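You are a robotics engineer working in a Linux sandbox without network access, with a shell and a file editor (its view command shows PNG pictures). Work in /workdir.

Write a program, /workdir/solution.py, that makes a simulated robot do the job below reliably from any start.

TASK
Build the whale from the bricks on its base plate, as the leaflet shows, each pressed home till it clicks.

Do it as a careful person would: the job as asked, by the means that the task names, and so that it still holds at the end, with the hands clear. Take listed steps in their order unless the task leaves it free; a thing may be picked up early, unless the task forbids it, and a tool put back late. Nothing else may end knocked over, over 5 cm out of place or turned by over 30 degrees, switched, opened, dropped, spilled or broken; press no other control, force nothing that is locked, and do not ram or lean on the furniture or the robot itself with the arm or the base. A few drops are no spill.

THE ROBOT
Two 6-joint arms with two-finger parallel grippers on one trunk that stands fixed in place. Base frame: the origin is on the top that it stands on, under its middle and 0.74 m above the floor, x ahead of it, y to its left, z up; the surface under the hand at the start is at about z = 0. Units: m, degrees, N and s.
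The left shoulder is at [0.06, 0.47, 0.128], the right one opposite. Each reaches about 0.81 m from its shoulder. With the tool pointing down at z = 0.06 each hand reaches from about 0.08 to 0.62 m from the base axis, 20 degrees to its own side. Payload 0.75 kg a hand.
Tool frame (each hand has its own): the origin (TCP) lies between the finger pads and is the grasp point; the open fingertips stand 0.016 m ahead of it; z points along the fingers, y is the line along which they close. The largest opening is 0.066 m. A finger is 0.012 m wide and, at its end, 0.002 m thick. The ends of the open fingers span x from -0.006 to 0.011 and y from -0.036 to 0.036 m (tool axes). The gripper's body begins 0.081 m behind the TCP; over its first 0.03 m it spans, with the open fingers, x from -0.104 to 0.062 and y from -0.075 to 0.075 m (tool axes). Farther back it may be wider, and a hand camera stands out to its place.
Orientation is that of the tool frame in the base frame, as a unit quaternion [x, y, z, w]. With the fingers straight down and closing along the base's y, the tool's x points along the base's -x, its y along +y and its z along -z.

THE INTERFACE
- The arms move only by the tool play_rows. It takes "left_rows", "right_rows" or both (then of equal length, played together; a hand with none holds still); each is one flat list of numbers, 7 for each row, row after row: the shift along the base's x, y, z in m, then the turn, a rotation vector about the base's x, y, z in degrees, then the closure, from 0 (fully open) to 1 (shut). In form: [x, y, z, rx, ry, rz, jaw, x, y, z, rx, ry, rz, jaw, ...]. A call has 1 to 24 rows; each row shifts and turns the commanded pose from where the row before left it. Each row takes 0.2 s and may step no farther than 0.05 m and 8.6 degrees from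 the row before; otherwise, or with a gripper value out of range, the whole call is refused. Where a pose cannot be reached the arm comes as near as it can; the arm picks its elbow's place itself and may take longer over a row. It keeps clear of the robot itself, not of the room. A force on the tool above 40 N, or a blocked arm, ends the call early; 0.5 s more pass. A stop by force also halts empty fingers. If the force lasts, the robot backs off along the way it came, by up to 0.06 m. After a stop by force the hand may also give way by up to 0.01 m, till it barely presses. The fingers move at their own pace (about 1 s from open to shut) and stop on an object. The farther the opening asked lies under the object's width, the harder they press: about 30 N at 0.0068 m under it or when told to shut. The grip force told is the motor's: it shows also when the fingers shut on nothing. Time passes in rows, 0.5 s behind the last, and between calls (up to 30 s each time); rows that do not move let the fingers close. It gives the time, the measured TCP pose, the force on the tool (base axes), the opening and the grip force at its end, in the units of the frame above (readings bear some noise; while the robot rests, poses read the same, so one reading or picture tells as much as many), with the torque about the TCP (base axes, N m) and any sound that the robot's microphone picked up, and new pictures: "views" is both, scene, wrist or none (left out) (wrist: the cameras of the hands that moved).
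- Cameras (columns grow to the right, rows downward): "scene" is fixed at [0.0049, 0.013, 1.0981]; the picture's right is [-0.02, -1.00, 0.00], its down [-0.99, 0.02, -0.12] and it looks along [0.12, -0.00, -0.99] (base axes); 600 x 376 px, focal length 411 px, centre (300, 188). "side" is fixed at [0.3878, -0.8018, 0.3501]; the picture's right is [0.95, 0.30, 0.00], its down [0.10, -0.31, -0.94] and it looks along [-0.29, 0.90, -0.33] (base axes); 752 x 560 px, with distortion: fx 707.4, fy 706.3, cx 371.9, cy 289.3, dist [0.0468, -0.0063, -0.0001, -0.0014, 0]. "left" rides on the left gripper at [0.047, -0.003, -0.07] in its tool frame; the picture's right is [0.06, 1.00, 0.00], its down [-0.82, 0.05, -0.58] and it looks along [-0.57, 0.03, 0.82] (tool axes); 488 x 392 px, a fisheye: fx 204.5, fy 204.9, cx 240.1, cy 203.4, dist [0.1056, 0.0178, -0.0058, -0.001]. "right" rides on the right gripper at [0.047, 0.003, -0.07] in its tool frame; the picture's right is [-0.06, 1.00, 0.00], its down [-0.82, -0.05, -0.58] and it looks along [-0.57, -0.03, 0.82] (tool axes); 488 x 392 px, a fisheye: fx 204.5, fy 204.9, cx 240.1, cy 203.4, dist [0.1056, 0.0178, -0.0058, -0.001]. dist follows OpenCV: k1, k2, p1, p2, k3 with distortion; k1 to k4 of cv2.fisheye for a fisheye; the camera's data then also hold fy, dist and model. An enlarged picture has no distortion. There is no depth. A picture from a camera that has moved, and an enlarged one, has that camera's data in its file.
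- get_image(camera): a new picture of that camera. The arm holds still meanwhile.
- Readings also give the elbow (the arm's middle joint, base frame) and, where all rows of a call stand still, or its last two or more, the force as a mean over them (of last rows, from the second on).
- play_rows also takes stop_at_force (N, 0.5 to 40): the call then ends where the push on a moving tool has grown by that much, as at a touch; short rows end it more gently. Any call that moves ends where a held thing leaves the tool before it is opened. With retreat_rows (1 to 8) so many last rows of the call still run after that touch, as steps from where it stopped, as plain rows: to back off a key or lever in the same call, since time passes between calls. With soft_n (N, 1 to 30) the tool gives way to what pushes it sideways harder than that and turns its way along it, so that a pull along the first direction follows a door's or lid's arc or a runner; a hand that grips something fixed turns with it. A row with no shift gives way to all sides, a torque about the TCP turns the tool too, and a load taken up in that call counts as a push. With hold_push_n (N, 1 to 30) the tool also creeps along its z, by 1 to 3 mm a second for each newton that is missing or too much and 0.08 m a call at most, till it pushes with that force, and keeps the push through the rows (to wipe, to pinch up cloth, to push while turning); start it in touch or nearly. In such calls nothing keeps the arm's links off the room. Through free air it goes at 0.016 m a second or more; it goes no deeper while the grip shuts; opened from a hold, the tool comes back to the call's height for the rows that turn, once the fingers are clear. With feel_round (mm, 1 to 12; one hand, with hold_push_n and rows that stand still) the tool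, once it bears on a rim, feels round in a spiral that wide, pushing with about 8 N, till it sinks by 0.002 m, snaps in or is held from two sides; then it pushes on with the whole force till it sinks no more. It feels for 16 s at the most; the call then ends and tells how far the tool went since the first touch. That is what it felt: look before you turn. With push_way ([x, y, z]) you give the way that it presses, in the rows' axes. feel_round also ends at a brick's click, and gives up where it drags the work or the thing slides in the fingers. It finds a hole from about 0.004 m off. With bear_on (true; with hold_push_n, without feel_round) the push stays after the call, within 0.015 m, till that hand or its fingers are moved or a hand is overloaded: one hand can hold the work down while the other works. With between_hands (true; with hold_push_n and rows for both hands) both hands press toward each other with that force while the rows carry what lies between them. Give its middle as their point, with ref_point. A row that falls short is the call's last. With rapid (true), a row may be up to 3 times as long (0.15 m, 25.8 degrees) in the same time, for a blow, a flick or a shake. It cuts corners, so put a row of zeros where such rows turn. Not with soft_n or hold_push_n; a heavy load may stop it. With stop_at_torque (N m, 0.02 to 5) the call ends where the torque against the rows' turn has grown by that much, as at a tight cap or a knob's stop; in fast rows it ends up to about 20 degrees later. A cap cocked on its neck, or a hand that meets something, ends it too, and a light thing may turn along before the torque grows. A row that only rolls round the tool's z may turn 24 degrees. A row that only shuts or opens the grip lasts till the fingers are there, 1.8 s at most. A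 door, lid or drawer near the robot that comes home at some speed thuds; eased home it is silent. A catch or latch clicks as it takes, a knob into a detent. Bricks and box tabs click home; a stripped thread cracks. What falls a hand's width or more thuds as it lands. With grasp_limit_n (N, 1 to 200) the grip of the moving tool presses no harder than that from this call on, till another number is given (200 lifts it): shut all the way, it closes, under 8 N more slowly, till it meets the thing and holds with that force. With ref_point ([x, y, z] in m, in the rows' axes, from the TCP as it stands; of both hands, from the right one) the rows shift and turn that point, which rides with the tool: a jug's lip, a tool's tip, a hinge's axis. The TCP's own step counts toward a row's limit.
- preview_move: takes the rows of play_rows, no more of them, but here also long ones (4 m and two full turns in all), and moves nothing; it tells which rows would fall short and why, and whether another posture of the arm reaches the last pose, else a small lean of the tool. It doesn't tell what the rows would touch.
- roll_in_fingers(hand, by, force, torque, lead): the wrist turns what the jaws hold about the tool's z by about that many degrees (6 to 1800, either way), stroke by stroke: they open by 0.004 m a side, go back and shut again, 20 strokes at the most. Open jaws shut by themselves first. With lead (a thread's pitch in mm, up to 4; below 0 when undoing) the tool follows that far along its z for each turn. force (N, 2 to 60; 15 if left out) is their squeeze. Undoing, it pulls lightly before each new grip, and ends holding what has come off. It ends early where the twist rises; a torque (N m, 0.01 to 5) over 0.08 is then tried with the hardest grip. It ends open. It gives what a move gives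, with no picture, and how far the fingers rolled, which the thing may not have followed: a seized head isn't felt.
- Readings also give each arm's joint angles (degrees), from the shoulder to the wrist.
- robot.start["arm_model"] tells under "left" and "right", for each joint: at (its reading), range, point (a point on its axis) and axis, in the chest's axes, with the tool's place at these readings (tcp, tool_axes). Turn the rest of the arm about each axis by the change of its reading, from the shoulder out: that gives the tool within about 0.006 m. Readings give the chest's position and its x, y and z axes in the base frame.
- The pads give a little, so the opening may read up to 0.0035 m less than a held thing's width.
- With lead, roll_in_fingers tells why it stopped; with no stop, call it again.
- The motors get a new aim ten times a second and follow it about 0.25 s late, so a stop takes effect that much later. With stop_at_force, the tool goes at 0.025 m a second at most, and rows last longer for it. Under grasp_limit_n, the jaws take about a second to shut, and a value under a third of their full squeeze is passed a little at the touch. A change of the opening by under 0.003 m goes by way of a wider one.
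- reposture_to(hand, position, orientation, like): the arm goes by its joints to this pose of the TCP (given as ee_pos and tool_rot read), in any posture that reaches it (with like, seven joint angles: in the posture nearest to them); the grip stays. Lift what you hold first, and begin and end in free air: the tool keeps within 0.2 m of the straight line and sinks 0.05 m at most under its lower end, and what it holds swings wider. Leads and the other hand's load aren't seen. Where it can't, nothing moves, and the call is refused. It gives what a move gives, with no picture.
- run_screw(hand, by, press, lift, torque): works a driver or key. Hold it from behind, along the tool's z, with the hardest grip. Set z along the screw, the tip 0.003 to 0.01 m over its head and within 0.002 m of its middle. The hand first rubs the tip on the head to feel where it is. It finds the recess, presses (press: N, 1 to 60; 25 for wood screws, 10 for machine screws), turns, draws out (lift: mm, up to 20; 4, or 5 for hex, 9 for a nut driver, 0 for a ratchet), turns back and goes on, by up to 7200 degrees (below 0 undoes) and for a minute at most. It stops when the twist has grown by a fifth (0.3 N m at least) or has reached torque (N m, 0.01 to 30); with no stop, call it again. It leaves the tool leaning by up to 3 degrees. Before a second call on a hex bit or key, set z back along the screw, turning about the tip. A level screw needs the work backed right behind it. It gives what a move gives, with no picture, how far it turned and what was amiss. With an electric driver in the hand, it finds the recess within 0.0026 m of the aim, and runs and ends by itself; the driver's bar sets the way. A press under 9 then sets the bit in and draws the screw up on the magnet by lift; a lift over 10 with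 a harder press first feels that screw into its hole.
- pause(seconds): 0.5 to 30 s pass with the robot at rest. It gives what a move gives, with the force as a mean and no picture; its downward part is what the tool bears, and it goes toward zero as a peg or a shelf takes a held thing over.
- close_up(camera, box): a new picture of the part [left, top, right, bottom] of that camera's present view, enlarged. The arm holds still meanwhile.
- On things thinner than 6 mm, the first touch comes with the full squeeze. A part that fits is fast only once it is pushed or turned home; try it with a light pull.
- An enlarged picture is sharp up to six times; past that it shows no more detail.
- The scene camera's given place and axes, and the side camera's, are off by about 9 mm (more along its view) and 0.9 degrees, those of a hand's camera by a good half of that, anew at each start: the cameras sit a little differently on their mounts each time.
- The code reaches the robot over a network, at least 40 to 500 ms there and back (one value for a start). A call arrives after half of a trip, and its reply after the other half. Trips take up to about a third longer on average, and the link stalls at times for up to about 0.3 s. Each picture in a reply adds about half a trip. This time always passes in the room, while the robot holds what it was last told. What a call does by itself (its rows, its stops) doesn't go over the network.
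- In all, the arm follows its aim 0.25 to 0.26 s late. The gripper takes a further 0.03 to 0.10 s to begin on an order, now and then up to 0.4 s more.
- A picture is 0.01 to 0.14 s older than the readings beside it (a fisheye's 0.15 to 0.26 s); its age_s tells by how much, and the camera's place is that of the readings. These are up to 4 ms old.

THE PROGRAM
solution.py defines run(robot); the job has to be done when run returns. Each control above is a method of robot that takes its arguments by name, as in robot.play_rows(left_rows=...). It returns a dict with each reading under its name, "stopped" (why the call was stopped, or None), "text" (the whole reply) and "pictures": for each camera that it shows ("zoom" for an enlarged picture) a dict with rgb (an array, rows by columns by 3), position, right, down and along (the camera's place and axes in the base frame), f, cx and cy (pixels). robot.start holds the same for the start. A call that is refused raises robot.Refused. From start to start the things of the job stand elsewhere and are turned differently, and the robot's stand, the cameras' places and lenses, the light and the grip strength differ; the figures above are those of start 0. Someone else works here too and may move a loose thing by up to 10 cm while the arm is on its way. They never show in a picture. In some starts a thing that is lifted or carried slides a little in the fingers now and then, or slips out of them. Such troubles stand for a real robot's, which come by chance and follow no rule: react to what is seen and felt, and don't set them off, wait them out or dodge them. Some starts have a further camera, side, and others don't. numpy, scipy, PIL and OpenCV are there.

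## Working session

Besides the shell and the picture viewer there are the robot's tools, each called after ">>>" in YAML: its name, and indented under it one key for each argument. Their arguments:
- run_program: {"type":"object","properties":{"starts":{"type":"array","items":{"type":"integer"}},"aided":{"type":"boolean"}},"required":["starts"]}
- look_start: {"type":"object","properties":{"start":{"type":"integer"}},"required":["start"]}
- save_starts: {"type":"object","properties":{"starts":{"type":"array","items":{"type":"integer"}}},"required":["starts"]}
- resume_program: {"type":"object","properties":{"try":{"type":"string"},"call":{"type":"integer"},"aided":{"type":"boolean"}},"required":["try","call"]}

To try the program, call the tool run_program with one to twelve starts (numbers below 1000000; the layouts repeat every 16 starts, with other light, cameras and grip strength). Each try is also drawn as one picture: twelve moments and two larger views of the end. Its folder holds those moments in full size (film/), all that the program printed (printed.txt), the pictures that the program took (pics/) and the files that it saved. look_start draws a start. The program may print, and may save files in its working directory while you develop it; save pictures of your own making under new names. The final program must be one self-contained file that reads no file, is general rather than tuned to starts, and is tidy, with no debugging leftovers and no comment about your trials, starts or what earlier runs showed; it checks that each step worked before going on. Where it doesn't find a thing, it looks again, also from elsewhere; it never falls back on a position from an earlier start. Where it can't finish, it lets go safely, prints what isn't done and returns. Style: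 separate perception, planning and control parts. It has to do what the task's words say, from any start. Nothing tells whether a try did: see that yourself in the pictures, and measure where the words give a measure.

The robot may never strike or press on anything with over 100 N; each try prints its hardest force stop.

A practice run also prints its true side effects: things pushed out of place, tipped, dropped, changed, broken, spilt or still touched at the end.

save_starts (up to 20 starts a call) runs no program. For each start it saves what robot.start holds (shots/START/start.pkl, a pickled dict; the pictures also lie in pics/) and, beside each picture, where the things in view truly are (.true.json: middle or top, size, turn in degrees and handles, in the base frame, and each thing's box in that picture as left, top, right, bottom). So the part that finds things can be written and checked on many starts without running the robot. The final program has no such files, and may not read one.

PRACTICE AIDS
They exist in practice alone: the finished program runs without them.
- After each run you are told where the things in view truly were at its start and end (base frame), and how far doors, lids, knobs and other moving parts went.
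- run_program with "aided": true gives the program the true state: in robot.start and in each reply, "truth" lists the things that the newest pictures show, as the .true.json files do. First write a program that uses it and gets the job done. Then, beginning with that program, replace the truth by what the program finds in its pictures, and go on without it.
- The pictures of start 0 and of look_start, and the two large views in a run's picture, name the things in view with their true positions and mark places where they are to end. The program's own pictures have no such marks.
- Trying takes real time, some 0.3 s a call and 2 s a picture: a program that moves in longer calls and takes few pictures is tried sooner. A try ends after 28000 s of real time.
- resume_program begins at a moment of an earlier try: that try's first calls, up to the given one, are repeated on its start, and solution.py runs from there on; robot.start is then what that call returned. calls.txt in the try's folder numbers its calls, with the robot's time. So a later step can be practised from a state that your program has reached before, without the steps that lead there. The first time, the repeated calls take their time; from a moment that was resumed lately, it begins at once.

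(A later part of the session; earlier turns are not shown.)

>>> run_program:
  starts: [165,166,167,168,169,170,171,172,173,174,175,177]

```text
start 165: the program ran to its end; ended at 801 s after 476 calls; force stops 0; side effects: none; picture: runs/044_start165/film.png
truly, at the start (base frame, m): light green base plate middle [0.374, -0.121, 0.013], turned 57.0 degrees; white two-by-four brick middle [0.394, 0.16, 0.02], turned -1.0 degrees; white two-by-three brick middle [0.36, 0.279, 0.02], turned -117.0 degrees; grey two-by-six building plate middle [0.162, -0.348, 0.005], turned -118.0 degrees; red two-by-two building plate middle [0.136, 0.002, 0.005], turned 106.0 degrees; blue two-by-four building plate middle [0.247, 0.067, 0.013], turned -2.0 degrees; blue two-by-four brick middle [0.353, -0.399, 0.02], turned 159.0 degrees; blue two-by-two sloped brick middle [0.164, 0.189, 0.012], turned 52.0 degrees; blue two-by-two brick middle [0.092, -0.181, 0.012], turned 95.0 degrees; grey two-by-four building plate middle [0.235, 0.396, 0.005], turned 166.0 degrees; blue two-by-two sloped brick middle [0.26, 0.136, 0.02], turned 10.0 degrees; light blue round brick middle [0.33, 0.048, 0.02], turned -90.0 degrees; white round plate middle [0.283, -0.333, 0.013], turned -141.0 degrees
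truly, at the end (base frame, m): light green base plate middle [0.369, -0.125, 0.013], turned 58.0 degrees; white two-by-four brick middle [0.386, -0.098, 0.026], turned -122.0 degrees; white two-by-three brick middle [0.356, -0.146, 0.026], turned -122.0 degrees; grey two-by-six building plate middle [0.378, -0.112, 0.039], turned 148.0 degrees; red two-by-two building plate middle [0.395, -0.085, 0.039], turned 148.0 degrees; blue two-by-four building plate middle [0.352, -0.152, 0.039], turned -122.0 degrees; blue two-by-four brick middle [0.386, -0.098, 0.052], turned -122.0 degrees; blue two-by-two sloped brick middle [0.395, -0.085, 0.071], turned 58.0 degrees; blue two-by-two brick middle [0.344, -0.166, 0.052], turned 58.0 degrees; grey two-by-four building plate middle [0.344, -0.166, 0.065], turned -32.0 degrees; blue two-by-two sloped brick middle [0.361, -0.139, 0.052], turned -122.0 degrees; light blue round brick middle [0.378, -0.112, 0.071], turned -32.0 degrees; white round plate middle [0.378, -0.112, 0.084], turned -122.0 degrees
Setback: the blue 2x4 plate is no longer where it was
Setback: the right arm was stopped: stopped in row 9 (right hand): the held thing left the tool; the commanded pose is now the measured one
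Setback: the right arm was stopped: stopped in row 5 (right hand): the held thing left the tool; the commanded pose is now the measured one
The whale is built.

start 166: the program ran to its end; ended at 730 s after 356 calls; force stops 0; side effects: none; picture: runs/044_start166/film.png
truly, at the start (base frame, m): light green base plate middle [0.3, -0.035, 0.013], turned -132.0 degrees; white two-by-four brick middle [0.391, 0.239, 0.02], turned 85.0 degrees; white two-by-three brick middle [0.333, 0.336, 0.02], turned 39.0 degrees; grey two-by-six building plate middle [0.325, -0.334, 0.013], turned -66.0 degrees; red two-by-two building plate middle [0.113, 0.018, 0.005], turned 35.0 degrees; blue two-by-four building plate middle [0.18, 0.051, 0.013], turned -91.0 degrees; blue two-by-four brick middle [0.179, -0.347, 0.02], turned -95.0 degrees; blue two-by-two sloped brick middle [0.254, 0.437, 0.012], turned 4.0 degrees; blue two-by-two brick middle [0.253, -0.196, 0.02], turned 25.0 degrees; grey two-by-four building plate middle [0.338, 0.156, 0.013], turned 61.0 degrees; blue two-by-two sloped brick middle [0.026, 0.232, 0.012], turned -47.0 degrees; light blue round brick middle [0.035, 0.075, 0.012], turned -90.0 degrees; white round plate middle [0.38, -0.211, 0.013], turned 83.0 degrees; building board middle [0.285, -0.03, 0.007], turned -90.0 degrees; whale leaflet middle [0.546, -0.033, 0.133], turned -92.0 degrees
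truly, at the end (base frame, m): light green base plate middle [0.299, -0.039, 0.013], turned -132.0 degrees; white two-by-four brick middle [0.278, -0.063, 0.026], turned 48.0 degrees; white two-by-three brick middle [0.315, -0.021, 0.026], turned 48.0 degrees; grey two-by-six building plate middle [0.289, -0.051, 0.039], turned -42.0 degrees; red two-by-two building plate middle [0.267, -0.075, 0.039], turned 48.0 degrees; blue two-by-four building plate middle [0.321, -0.015, 0.039], turned -132.0 degrees; blue two-by-four brick middle [0.278, -0.063, 0.052], turned -132.0 degrees; blue two-by-two sloped brick middle [0.31, -0.027, 0.052], turned 48.0 degrees; blue two-by-two brick middle [0.331, -0.004, 0.052], turned 48.0 degrees; grey two-by-four building plate middle [0.331, -0.003, 0.065], turned 138.0 degrees; blue two-by-two sloped brick middle [0.267, -0.075, 0.071], turned -132.0 degrees; light blue round brick middle [0.288, -0.051, 0.071], turned 138.0 degrees; white round plate middle [0.288, -0.051, 0.084], turned 48.0 degrees
The whale is built.

start 167: the program ran to its end; ended at 673 s after 412 calls; force stops 0; side effects: none; picture: runs/044_start167/film.png
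truly, at the start (base frame, m): light green base plate middle [0.309, -0.037, 0.013], turned 103.0 degrees; white two-by-four brick middle [0.341, 0.301, 0.02], turned 31.0 degrees; white two-by-three brick middle [0.431, 0.136, 0.02], turned 71.0 degrees; grey two-by-six building plate middle [0.4, -0.283, 0.013], turned 158.0 degrees; red two-by-two building plate middle [0.178, 0.078, 0.005], turned 94.0 degrees; blue two-by-four building plate middle [0.254, 0.105, 0.013], turned -139.0 degrees; blue two-by-four brick middle [0.438, -0.173, 0.02], turned 73.0 degrees; blue two-by-two sloped brick middle [0.375, 0.489, 0.012], turned 42.0 degrees; blue two-by-two brick middle [0.092, -0.106, 0.012], turned -175.0 degrees; grey two-by-four building plate middle [0.027, 0.155, 0.005], turned -143.0 degrees; blue two-by-two sloped brick middle [0.142, 0.209, 0.012], turned -59.0 degrees; light blue round brick middle [0.32, 0.181, 0.02], turned 54.0 degrees; white round plate middle [0.222, -0.326, 0.013], turned 162.0 degrees; building board middle [0.335, 0.02, 0.007], turned -90.0 degrees; whale leaflet middle [0.607, 0.001, 0.133], turned -93.0 degrees
truly, at the end (base frame, m): light green base plate middle [0.309, -0.035, 0.013], turned 103.0 degrees; white two-by-four brick middle [0.302, -0.003, 0.026], turned -77.0 degrees; white two-by-three brick middle [0.314, -0.058, 0.026], turned 103.0 degrees; grey two-by-six building plate middle [0.306, -0.019, 0.039], turned -167.0 degrees; red two-by-two building plate middle [0.299, 0.012, 0.039], turned 13.0 degrees; blue two-by-four building plate middle [0.316, -0.066, 0.039], turned -77.0 degrees; blue two-by-four brick middle [0.302, -0.003, 0.052], turned 103.0 degrees; blue two-by-two sloped brick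 middle [0.313, -0.05, 0.052], turned -77.0 degrees; blue two-by-two brick middle [0.32, -0.082, 0.052], turned -167.0 degrees; grey two-by-four building plate middle [0.32, -0.082, 0.064], turned 13.0 degrees; blue two-by-two sloped brick middle [0.299, 0.012, 0.071], turned 103.0 degrees; light blue round brick middle [0.306, -0.019, 0.071], turned 13.0 degrees; white round plate middle [0.306, -0.019, 0.084], turned -77.0 degrees
The whale is built.

start 168: the program ran to its end; ended at 616 s after 370 calls; force stops 0; side effects: none; picture: runs/044_start168/film.png
truly, at the start (base frame, m): light green base plate middle [0.273, -0.027, 0.013], turned -103.0 degrees; white two-by-four brick middle [0.354, 0.139, 0.02], turned 173.0 degrees; white two-by-three brick middle [0.155, 0.104, 0.012], turned -118.0 degrees; grey two-by-six building plate middle [0.393, -0.27, 0.013], turned 67.0 degrees; red two-by-two building plate middle [0.412, -0.09, 0.013], turned 180.0 degrees; blue two-by-four building plate middle [0.38, 0.476, 0.005], turned 10.0 degrees; blue two-by-four brick middle [0.421, -0.171, 0.02], turned -28.0 degrees; blue two-by-two sloped brick middle [0.205, 0.465, 0.012], turned -179.0 degrees; blue two-by-two brick middle [0.259, -0.297, 0.02], turned -134.0 degrees; grey two-by-four building plate middle [0.406, 0.24, 0.013], turned -112.0 degrees; blue two-by-two sloped brick middle [0.239, 0.141, 0.02], turned 66.0 degrees; light blue round brick middle [0.145, 0.205, 0.012], turned 96.0 degrees; white round plate middle [0.406, -0.038, 0.013], turned 76.0 degrees; building board middle [0.335, 0.02, 0.007], turned -90.0 degrees; whale leaflet middle [0.612, 0.049, 0.133], turned -90.0 degrees
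truly, at the end (base frame, m): light green base plate middle [0.27, -0.033, 0.013], turned -101.0 degrees; white two-by-four brick middle [0.263, -0.065, 0.026], turned 79.0 degrees; white two-by-three brick middle [0.274, -0.01, 0.026], turned -101.0 degrees; grey two-by-six building plate middle [0.266, -0.049, 0.039], turned -11.0 degrees; red two-by-two building plate middle [0.26, -0.08, 0.039], turned 169.0 degrees; blue two-by-four building plate middle [0.276, -0.002, 0.039], turned -101.0 degrees; blue two-by-four brick middle [0.263, -0.065, 0.052], turned -101.0 degrees; blue two-by-two sloped brick middle [0.273, -0.017, 0.052], turned 79.0 degrees; blue two-by-two brick middle [0.279, 0.014, 0.052], turned -101.0 degrees; grey two-by-four building plate middle [0.279, 0.014, 0.065], turned -11.0 degrees; blue two-by-two sloped brick middle [0.26, -0.08, 0.071], turned -101.0 degrees; light blue round brick middle [0.266, -0.049, 0.071], turned 79.0 degrees; white round plate middle [0.266, -0.049, 0.084], turned 79.0 degrees
The whale is built.

start 169: the program ran to its end; ended at 682 s after 402 calls; force stops 0; side effects: none; picture: runs/044_start169/film.png
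truly, at the start (base frame, m): light green base plate middle [0.368, 0.058, 0.013], turned -29.0 degrees; white two-by-four brick middle [0.239, 0.484, 0.012], turned 5.0 degrees; white two-by-three brick middle [0.234, 0.244, 0.02], turned 155.0 degrees; grey two-by-six building plate middle [0.404, -0.185, 0.013], turned 12.0 degrees; red two-by-two building plate middle [0.423, -0.109, 0.013], turned -21.0 degrees; blue two-by-four building plate middle [0.488, 0.469, 0.005], turned -167.0 degrees; blue two-by-four brick middle [0.31, -0.102, 0.02], turned -20.0 degrees; blue two-by-two sloped brick middle [0.403, 0.371, 0.02], turned -48.0 degrees; blue two-by-two brick middle [0.358, -0.335, 0.02], turned 13.0 degrees; grey two-by-four building plate middle [0.32, 0.361, 0.013], turned 143.0 degrees; blue two-by-two sloped brick middle [0.116, 0.162, 0.012], turned -23.0 degrees; light blue round brick middle [0.406, 0.207, 0.02], turned 35.0 degrees; white round plate middle [0.088, -0.125, 0.005], turned -87.0 degrees; building board middle [0.335, 0.02, 0.007], turned -90.0 degrees; whale leaflet middle [0.608, 0.043, 0.133], turned -92.0 degrees
truly, at the end (base frame, m): light green base plate middle [0.363, 0.065, 0.013], turned -28.0 degrees; white two-by-four brick middle [0.335, 0.08, 0.026], turned -28.0 degrees; white two-by-three brick middle [0.384, 0.054, 0.026], turned 152.0 degrees; grey two-by-six building plate middle [0.349, 0.073, 0.039], turned 62.0 degrees; red two-by-two building plate middle [0.321, 0.088, 0.039], turned -28.0 degrees; blue two-by-four building plate middle [0.391, 0.05, 0.039], turned 152.0 degrees; blue two-by-four brick middle [0.335, 0.08, 0.052], turned 152.0 degrees; blue two-by-two sloped brick middle [0.377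, 0.058, 0.052], turned -28.0 degrees; blue two-by-two brick middle [0.405, 0.042, 0.052], turned 152.0 degrees; grey two-by-four building plate middle [0.405, 0.042, 0.065], turned -118.0 degrees; blue two-by-two sloped brick middle [0.321, 0.088, 0.071], turned 152.0 degrees; light blue round brick middle [0.349, 0.073, 0.071], turned 62.0 degrees; white round plate middle [0.349, 0.073, 0.084], turned -28.0 degrees
The whale is built.

start 170: the program ran to its end; ended at 648 s after 385 calls; force stops 0; side effects: none; picture: runs/044_start170/film.png
truly, at the start (base frame, m): light green base plate middle [0.327, 0.107, 0.013], turned -174.0 degrees; white two-by-four brick middle [0.242, 0.02, 0.02], turned -178.0 degrees; white two-by-three brick middle [0.252, 0.466, 0.012], turned -42.0 degrees; grey two-by-six building plate middle [0.272, -0.063, 0.013], turned 3.0 degrees; red two-by-two building plate middle [0.351, -0.045, 0.013], turned -95.0 degrees; blue two-by-four building plate middle [0.357, 0.207, 0.013], turned -28.0 degrees; blue two-by-four brick middle [0.423, -0.267, 0.02], turned 5.0 degrees; blue two-by-two sloped brick middle [0.26, 0.306, 0.02], turned 105.0 degrees; blue two-by-two brick middle [0.353, -0.149, 0.02], turned -123.0 degrees; grey two-by-four building plate middle [0.419, 0.355, 0.013], turned -44.0 degrees; blue two-by-two sloped brick middle [0.385, 0.459, 0.012], turned 149.0 degrees; light blue round brick middle [0.108, 0.129, 0.012], turned 54.0 degrees; white round plate middle [0.304, -0.292, 0.013], turned -1.0 degrees; building board middle [0.339, 0.003, 0.007], turned -91.0 degrees; whale leaflet middle [0.605, 0.018, 0.133], turned -89.0 degrees
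truly, at the end (base frame, m): light green base plate middle [0.327, 0.106, 0.013], turned -174.0 degrees; white two-by-four brick middle [0.359, 0.11, 0.026], turned -174.0 degrees; white two-by-three brick middle [0.303, 0.104, 0.026], turned 6.0 degrees; grey two-by-six building plate middle [0.343, 0.108, 0.039], turned -84.0 degrees; red two-by-two building plate middle [0.375, 0.111, 0.039], turned -84.0 degrees; blue two-by-four building plate middle [0.295, 0.103, 0.039], turned 6.0 degrees; blue two-by-four brick middle [0.359, 0.11, 0.052], turned -174.0 degrees; blue two-by-two sloped brick middle [0.375, 0.111, 0.071], turned 6.0 degrees; blue two-by-two brick middle [0.28, 0.101, 0.052], turned 6.0 degrees; grey two-by-four building plate middle [0.279, 0.101, 0.065], turned -84.0 degrees; blue two-by-two sloped brick middle [0.311, 0.105, 0.052], turned -174.0 degrees; light blue round brick middle [0.343, 0.108, 0.071], turned -174.0 degrees; white round plate middle [0.343, 0.108, 0.084], turned -174.0 degrees
The whale is built.

start 171: the program ran to its end; ended at 784 s after 410 calls; force stops 0; side effects: none; picture: runs/044_start171/film.png
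truly, at the start (base frame, m): light green base plate middle [0.373, -0.017, 0.013], turned 81.0 degrees; white two-by-four brick middle [0.227, 0.176, 0.02], turned -87.0 degrees; white two-by-three brick middle [0.085, 0.117, 0.012], turned -47.0 degrees; grey two-by-six building plate middle [0.15, -0.149, 0.005], turned 145.0 degrees; red two-by-two building plate middle [0.259, 0.089, 0.013], turned 172.0 degrees; blue two-by-four building plate middle [0.215, 0.495, 0.005], turned -110.0 degrees; blue two-by-four brick middle [0.142, -0.036, 0.012], turned -22.0 degrees; blue two-by-two sloped brick middle [0.428, 0.491, 0.012], turned 25.0 degrees; blue two-by-two brick middle [0.344, -0.333, 0.02], turned -139.0 degrees; grey two-by-four building plate middle [0.319, 0.368, 0.013], turned -105.0 degrees; blue two-by-two sloped brick middle [0.299, 0.269, 0.02], turned 97.0 degrees; light blue round brick middle [0.391, 0.147, 0.02], turned 121.0 degrees; white round plate middle [0.386, -0.24, 0.013], turned -52.0 degrees; building board middle [0.335, 0.02, 0.007], turned -90.0 degrees; whale leaflet middle [0.603, 0.027, 0.133], turned -87.0 degrees
truly, at the end (base frame, m): light green base plate middle [0.374, -0.016, 0.013], turned 82.0 degrees; white two-by-four brick middle [0.37, -0.048, 0.026], turned -98.0 degrees; white two-by-three brick middle [0.378, 0.007, 0.026], turned -98.0 degrees; grey two-by-six building plate middle [0.372, -0.032, 0.039], turned -8.0 degrees; red two-by-two building plate middle [0.367, -0.064, 0.039], turned 172.0 degrees; blue two-by-four building plate middle [0.379, 0.015, 0.039], turned 82.0 degrees; blue two-by-four brick middle [0.37, -0.048, 0.052], turned 82.0 degrees; blue two-by-two sloped brick middle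 [0.377, 0.0, 0.052], turned 82.0 degrees; blue two-by-two brick middle [0.381, 0.031, 0.052], turned -98.0 degrees; grey two-by-four building plate middle [0.381, 0.031, 0.065], turned -8.0 degrees; blue two-by-two sloped brick middle [0.368, -0.064, 0.071], turned -98.0 degrees; light blue round brick middle [0.372, -0.032, 0.071], turned 82.0 degrees; white round plate middle [0.372, -0.032, 0.084], turned -8.0 degrees
The whale is built.

start 172: the program ran to its end; ended at 665 s after 372 calls; force stops 0; side effects: none; picture: runs/044_start172/film.png
truly, at the start (base frame, m): light green base plate middle [0.356, 0.009, 0.013], turned -84.0 degrees; white two-by-four brick middle [0.348, 0.184, 0.02], turned -51.0 degrees; white two-by-three brick middle [0.241, 0.358, 0.02], turned -108.0 degrees; grey two-by-six building plate middle [0.161, 0.004, 0.005], turned 74.0 degrees; red two-by-two building plate middle [0.128, 0.118, 0.005], turned 36.0 degrees; blue two-by-four building plate middle [0.26, 0.282, 0.013], turned -78.0 degrees; blue two-by-four brick middle [0.45, -0.11, 0.02], turned 77.0 degrees; blue two-by-two sloped brick middle [0.363, 0.428, 0.02], turned 69.0 degrees; blue two-by-two brick middle [0.425, -0.188, 0.02], turned 85.0 degrees; grey two-by-four building plate middle [0.07, 0.23, 0.005], turned 41.0 degrees; blue two-by-two sloped brick middle [0.153, 0.19, 0.012], turned -68.0 degrees; light blue round brick middle [0.417, 0.223, 0.02], turned 134.0 degrees; white round plate middle [0.213, -0.165, 0.015], turned 41.0 degrees; building board middle [0.342, 0.054, 0.007], turned -89.0 degrees; whale leaflet middle [0.612, 0.09, 0.133], turned -87.0 degrees
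truly, at the end (base frame, m): light green base plate middle [0.353, 0.015, 0.013], turned -83.0 degrees; white two-by-four brick middle [0.349, 0.047, 0.026], turned -83.0 degrees; white two-by-three brick middle [0.356, -0.009, 0.026], turned -83.0 degrees; grey two-by-six building plate middle [0.351, 0.031, 0.039], turned -173.0 degrees; red two-by-two building plate middle [0.347, 0.063, 0.039], turned 7.0 degrees; blue two-by-four building plate middle [0.357, -0.017, 0.039], turned -83.0 degrees; blue two-by-four brick middle [0.349, 0.047, 0.052], turned 97.0 degrees; blue two-by-two sloped brick middle [0.355, -0.001, 0.052], turned -83.0 degrees; blue two-by-two brick middle [0.358, -0.033, 0.052], turned 97.0 degrees; grey two-by-four building plate middle [0.358, -0.033, 0.065], turned 6.0 degrees; blue two-by-two sloped brick middle [0.347, 0.063, 0.071], turned 97.0 degrees; light blue round brick middle [0.351, 0.031, 0.071], turned 97.0 degrees; white round plate middle [0.351, 0.031, 0.084], turned 97.0 degrees
The whale is built.

start 173: the program ran to its end; ended at 836 s after 440 calls; force stops 0; side effects: none; picture: runs/044_start173/film.png
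truly, at the start (base frame, m): light green base plate middle [0.326, -0.146, 0.013], turned 87.0 degrees; white two-by-four brick middle [0.09, 0.16, 0.012], turned 74.0 degrees; white two-by-three brick middle [0.318, 0.274, 0.02], turned -151.0 degrees; grey two-by-six building plate middle [0.124, -0.235, 0.005], turned 104.0 degrees; red two-by-two building plate middle [0.387, -0.349, 0.013], turned -89.0 degrees; blue two-by-four building plate middle [0.383, 0.41, 0.005], turned -109.0 degrees; blue two-by-four brick middle [0.308, -0.41, 0.02], turned -138.0 degrees; blue two-by-two sloped brick middle [0.261, 0.379, 0.012], turned 46.0 degrees; blue two-by-two brick middle [0.228, -0.038, 0.02], turned -88.0 degrees; grey two-by-four building plate middle [0.393, -0.016, 0.013], turned 64.0 degrees; blue two-by-two sloped brick middle [0.306, 0.215, 0.02], turned -100.0 degrees; light blue round brick middle [0.261, 0.136, 0.02], turned 32.0 degrees; white round plate middle [0.231, -0.435, 0.013], turned 79.0 degrees; building board middle [0.335, -0.08, 0.007], turned -90.0 degrees; whale leaflet middle [0.599, -0.09, 0.133], turned -91.0 degrees
truly, at the end (base frame, m): light green base plate middle [0.331, -0.142, 0.013], turned 89.0 degrees; white two-by-four brick middle [0.331, -0.11, 0.026], turned 89.0 degrees; white two-by-three brick middle [0.33, -0.166, 0.026], turned 88.0 degrees; grey two-by-six building plate middle [0.331, -0.126, 0.039], turned -1.0 degrees; red two-by-two building plate middle [0.332, -0.094, 0.039], turned -1.0 degrees; blue two-by-four building plate middle [0.33, -0.174, 0.039], turned 88.0 degrees; blue two-by-four brick middle [0.331, -0.11, 0.052], turned -91.0 degrees; blue two-by-two sloped brick middle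 [0.33, -0.158, 0.052], turned -92.0 degrees; blue two-by-two brick middle [0.329, -0.19, 0.052], turned -91.0 degrees; grey two-by-four building plate middle [0.329, -0.19, 0.065], turned -1.0 degrees; blue two-by-two sloped brick middle [0.332, -0.094, 0.071], turned 89.0 degrees; light blue round brick middle [0.331, -0.126, 0.071], turned -2.0 degrees; white round plate middle [0.331, -0.126, 0.084], turned 179.0 degrees; building board middle [0.335, -0.08, 0.007], turned -90.0 degrees
Setback: the left arm was stopped: stopped in row 17 (left hand): the held thing left the tool; the commanded pose is now the measured one
The whale is built.

start 174: the program ran to its end; ended at 806 s after 455 calls; force stops 0; side effects: none; picture: runs/044_start174/film.png
truly, at the start (base frame, m): light green base plate middle [0.4, -0.047, 0.013], turned 94.0 degrees; white two-by-four brick middle [0.325, 0.157, 0.02], turned 8.0 degrees; white two-by-three brick middle [0.067, 0.148, 0.012], turned -121.0 degrees; grey two-by-six building plate middle [0.409, -0.246, 0.013], turned -113.0 degrees; red two-by-two building plate middle [0.351, -0.344, 0.013], turned -36.0 degrees; blue two-by-four building plate middle [0.432, 0.095, 0.013], turned 117.0 degrees; blue two-by-four brick middle [0.231, -0.243, 0.02], turned 105.0 degrees; blue two-by-two sloped brick middle [0.42, 0.183, 0.02], turned -69.0 degrees; blue two-by-two brick middle [0.169, 0.033, 0.012], turned 91.0 degrees; grey two-by-four building plate middle [0.144, 0.26, 0.005], turned 54.0 degrees; blue two-by-two sloped brick middle [0.243, -0.024, 0.02], turned 140.0 degrees; light blue round brick middle [0.329, 0.475, 0.012], turned 22.0 degrees; white round plate middle [0.312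, -0.155, 0.013], turned 53.0 degrees; building board middle [0.335, 0.02, 0.007], turned -90.0 degrees; whale leaflet middle [0.606, 0.044, 0.133], turned -89.0 degrees
truly, at the end (base frame, m): light green base plate middle [0.38, -0.066, 0.013], turned 95.0 degrees; white two-by-four brick middle [0.383, -0.098, 0.026], turned -85.0 degrees; white two-by-three brick middle [0.379, -0.042, 0.026], turned -86.0 degrees; grey two-by-six building plate middle [0.382, -0.082, 0.039], turned -176.0 degrees; red two-by-two building plate middle [0.384, -0.114, 0.039], turned 94.0 degrees; blue two-by-four building plate middle [0.378, -0.034, 0.039], turned -85.0 degrees; blue two-by-four brick middle [0.383, -0.098, 0.052], turned 95.0 degrees; blue two-by-two sloped brick middle [0.379, -0.05, 0.052], turned 95.0 degrees; blue two-by-two brick middle [0.377, -0.018, 0.052], turned 94.0 degrees; grey two-by-four building plate middle [0.377, -0.018, 0.064], turned 5.0 degrees; blue two-by-two sloped brick middle [0.384, -0.114, 0.071], turned -85.0 degrees; light blue round brick middle [0.382, -0.082, 0.071], turned -85.0 degrees; white round plate middle [0.382, -0.082, 0.084], turned 95.0 degrees
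Setback: the right arm was stopped: stopped in row 8 (right hand): the held thing left the tool; the commanded pose is now the measured one
Setback: the right arm was stopped: stopped in row 4 (right hand): the held thing left the tool; the commanded pose is now the measured one
The whale is built.

start 175: the program ran to its end; ended at 609 s after 371 calls; force stops 0; side effects: none; picture: runs/044_start175/film.png
truly, at the start (base frame, m): light green base plate middle [0.273, 0.112, 0.013], turned -98.0 degrees; white two-by-four brick middle [0.364, 0.24, 0.02], turned 175.0 degrees; white two-by-three brick middle [0.394, 0.104, 0.02], turned 86.0 degrees; grey two-by-six building plate middle [0.264, -0.211, 0.013], turned 12.0 degrees; red two-by-two building plate middle [0.175, -0.097, 0.013], turned -54.0 degrees; blue two-by-four building plate middle [0.032, 0.169, 0.005], turned 117.0 degrees; blue two-by-four brick middle [0.18, -0.005, 0.02], turned 91.0 degrees; blue two-by-two sloped brick middle [0.326, 0.554, 0.012], turned 57.0 degrees; blue two-by-two brick middle [0.231, -0.287, 0.02], turned 36.0 degrees; grey two-by-four building plate middle [0.239, 0.244, 0.013], turned 17.0 degrees; blue two-by-two sloped brick middle [0.312, -0.054, 0.02], turned -27.0 degrees; light blue round brick middle [0.183, 0.316, 0.02], turned -168.0 degrees; white round plate middle [0.24, -0.042, 0.013], turned -178.0 degrees; whale leaflet middle [0.539, 0.069, 0.133], turned -91.0 degrees; building board middle [0.284, 0.069, 0.007], turned -90.0 degrees
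truly, at the end (base frame, m): light green base plate middle [0.274, 0.114, 0.013], turned -97.0 degrees; white two-by-four brick middle [0.27, 0.082, 0.026], turned -97.0 degrees; white two-by-three brick middle [0.277, 0.138, 0.026], turned 83.0 degrees; grey two-by-six building plate middle [0.272, 0.098, 0.039], turned 173.0 degrees; red two-by-two building plate middle [0.268, 0.066, 0.039], turned -97.0 degrees; blue two-by-four building plate middle [0.278, 0.146, 0.039], turned 83.0 degrees; blue two-by-four brick middle [0.27, 0.082, 0.052], turned 83.0 degrees; blue two-by-two sloped brick middle [0.268, 0.066, 0.071], turned -97.0 degrees; blue two-by-two brick middle [0.28, 0.161, 0.052], turned -7.0 degrees; grey two-by-four building plate middle [0.28, 0.161, 0.065], turned -7.0 degrees; blue two-by-two sloped brick middle [0.276, 0.13, 0.052], turned 83.0 degrees; light blue round brick middle [0.272, 0.098, 0.071], turned 173.0 degrees; white round plate middle [0.272, 0.098, 0.084], turned 173.0 degrees
The whale is built.

start 177: the program ran to its end; ended at 710 s after 399 calls; force stops 0; side effects: none; picture: runs/044_start177/film.png
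truly, at the start (base frame, m): light green base plate middle [0.318, -0.103, 0.013], turned -91.0 degrees; white two-by-four brick middle [0.108, 0.148, 0.012], turned 65.0 degrees; white two-by-three brick middle [0.382, 0.014, 0.02], turned 176.0 degrees; grey two-by-six building plate middle [0.245, -0.34, 0.013], turned -84.0 degrees; red two-by-two building plate middle [0.354, -0.247, 0.013], turned 114.0 degrees; blue two-by-four building plate middle [0.434, 0.115, 0.013], turned 111.0 degrees; blue two-by-four brick middle [0.423, -0.198, 0.02], turned 162.0 degrees; blue two-by-two sloped brick middle [0.321, 0.011, 0.02], turned 176.0 degrees; blue two-by-two brick middle [0.18, -0.046, 0.012], turned 82.0 degrees; grey two-by-four building plate middle [0.376, 0.25, 0.013], turned -5.0 degrees; blue two-by-two sloped brick middle [0.229, -0.204, 0.02], turned 103.0 degrees; light blue round brick middle [0.147, 0.328, 0.012], turned -168.0 degrees; white round plate middle [0.121, -0.288, 0.005], turned -135.0 degrees; building board middle [0.335, -0.1, 0.007], turned -90.0 degrees; whale leaflet middle [0.598, -0.076, 0.133], turned -92.0 degrees
truly, at the end (base frame, m): light green base plate middle [0.317, -0.098, 0.013], turned -92.0 degrees; white two-by-four brick middle [0.318, -0.066, 0.026], turned 88.0 degrees; white two-by-three brick middle [0.316, -0.122, 0.026], turned 89.0 degrees; grey two-by-six building plate middle [0.317, -0.082, 0.039], turned 178.0 degrees; red two-by-two building plate middle [0.318, -0.05, 0.039], turned 178.0 degrees; blue two-by-four building plate middle [0.316, -0.13, 0.039], turned 89.0 degrees; blue two-by-four brick middle [0.318, -0.066, 0.052], turned 88.0 degrees; blue two-by-two sloped brick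 middle [0.318, -0.05, 0.071], turned 88.0 degrees; blue two-by-two brick middle [0.316, -0.146, 0.052], turned 179.0 degrees; grey two-by-four building plate middle [0.316, -0.146, 0.064], turned 178.0 degrees; blue two-by-two sloped brick middle [0.316, -0.114, 0.052], turned -92.0 degrees; light blue round brick middle [0.317, -0.082, 0.071], turned 178.0 degrees; white round plate middle [0.317, -0.082, 0.084], turned -92.0 degrees; building board middle [0.335, -0.1, 0.007], turned -90.0 degrees
The whale is built.
```

```bash
cd /workdir; cmp solution.py sol_044.py && echo same; cmp solution.py runs/044_start165/solution.py && echo "as run"; grep -n -i "DBG\|STATE\|pickle\|open(\|truth\|trial\|debug\|start [0-9]\|TODO" solution.py | head; grep -n "^import\|^from\|^# [A-Z].*: " solution.py | cut -c1-100; sed -n 1,14p solution.py; grep -c "no click" runs/044_*/printed.txt | tr '\n' ' '; ls runs/044_start165/film
```

```text
same
as run
1974:    # --- state ---------------------------------------------------------------
10:import copy
11:import itertools
13:import cv2
14:import numpy as np
15:from scipy.spatial.transform import Rotation
18:# Geometry: poses are 4x4 matrices, lengths are metres, angles are radians
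363:# Perception: pictures and the fit of a known form to their edges
549:# Perception: the robot's own fingers, and where its hands truly are
709:# Perception: finding the board, the base plate and the loose parts in a picture
1200:# Perception: the map of the table
1373:# Planning: what is in the way
1543:# Planning: grasps, places to put a part down, and routes
1893:# Planning: a part over its seat
1928:# Control: one arm
2186:# Control: getting about and looking round
2398:# Control: taking, laying down and seating a part
2678:# Control: the job
"""Builds the whale of the leaflet from loose bricks, with two arms.

Perception  fits the known forms of the parts to the edges in the pictures. The overhead camera maps the table;
            the hands' cameras identify each part and measure it, in the fingers too, against the base plate.
Planning    chooses the arm, the grasp and the route, and a spot to hand a part over where no arm can do it alone.
Control     takes a part, sets it lightly on the studs until it is seen to lie right, and presses it until it is
            heard to click and seen to be down. After a setback it looks again and goes on from where the part is.
"""

import copy
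import itertools

import cv2
import numpy as np
runs/044_start165/printed.txt:0 runs/044_start166/printed.txt:0 runs/044_start167/printed.txt:0 runs/044_start168/printed.txt:0 runs/044_start169/printed.txt:0 runs/044_start170/printed.txt:0 runs/044_start171/printed.txt:0 runs/044_start172/printed.txt:0 runs/044_start173/printed.txt:0 runs/044_start174/printed.txt:0 runs/044_start175/printed.txt:0 runs/044_start177/printed.txt:0 00_0s.png
01_40s.png
02_80s.png
03_106s.png
04_136s.png
05_195s.png
06_243s.png
07_349s.png
08_436s.png
09_541s.png
10_747s.png
11_801s.png
```

```bash
cd /workdir; python3 - <<'E'
import cv2,glob,numpy as np
ims=[]
for d in sorted(glob.glob('runs/044_*')):
    im=cv2.resize(cv2.imread(d+'/film.png')[400:600,960:1280],(448,280),interpolation=cv2.INTER_CUBIC);cv2.putText(im,d[-3:],(400,16),0,.55,(0,255,255),1);ims.append(im)
cv2.imwrite('v/l.png',np.vstack([np.hstack(ims[i:i+4]) for i in (0,4,8)]))
E
```

```text
(no output)
```

View /workdir/v/l.png

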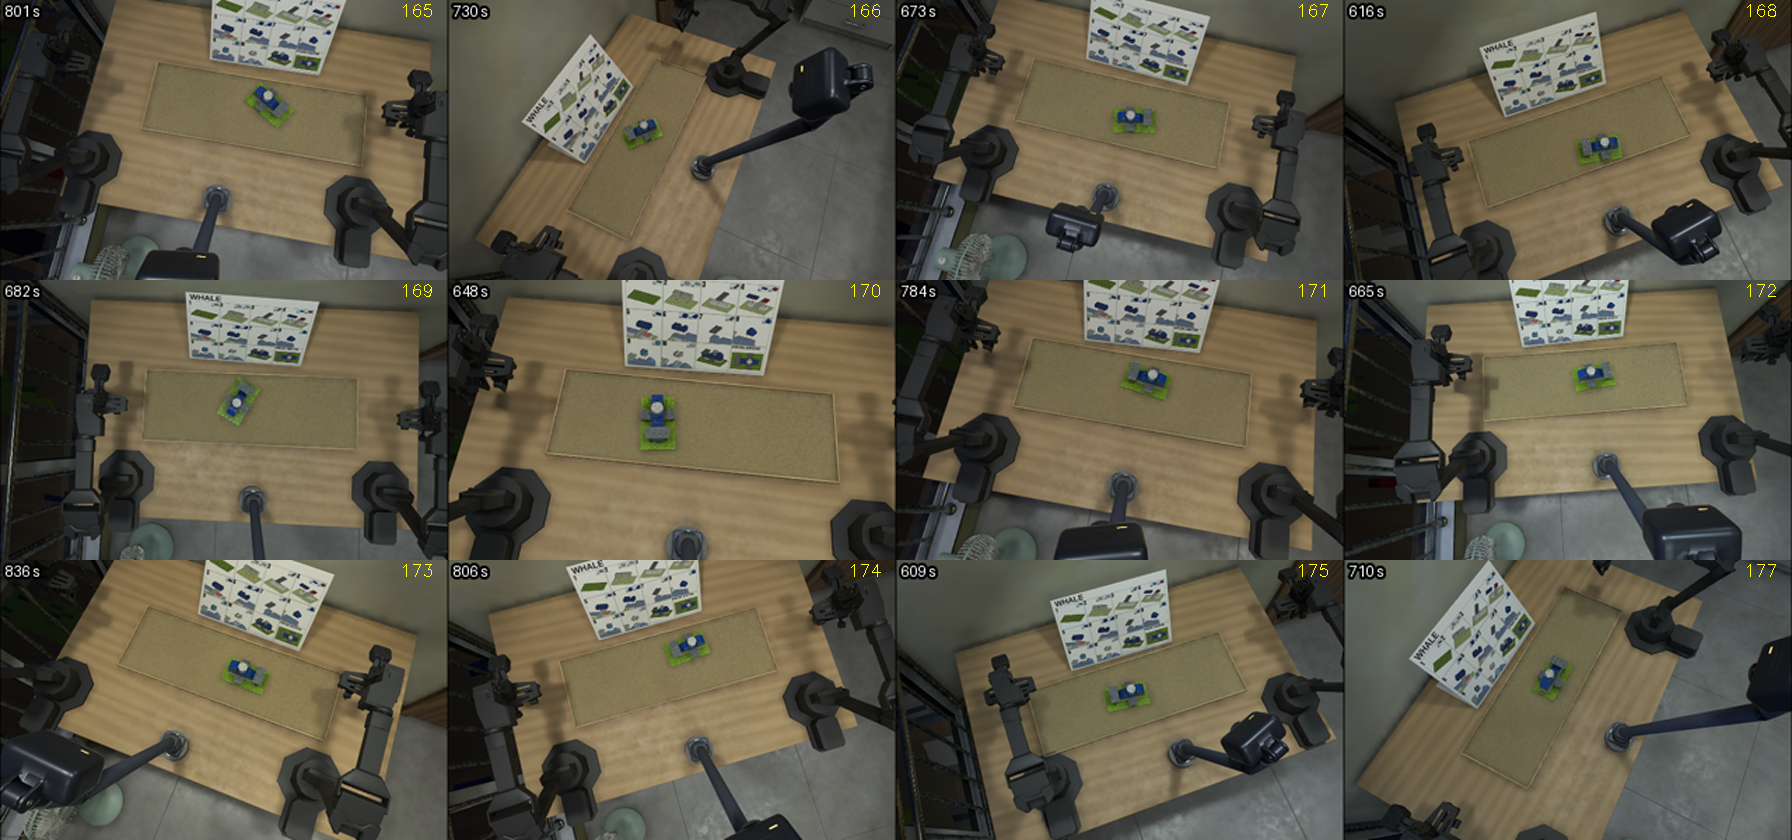

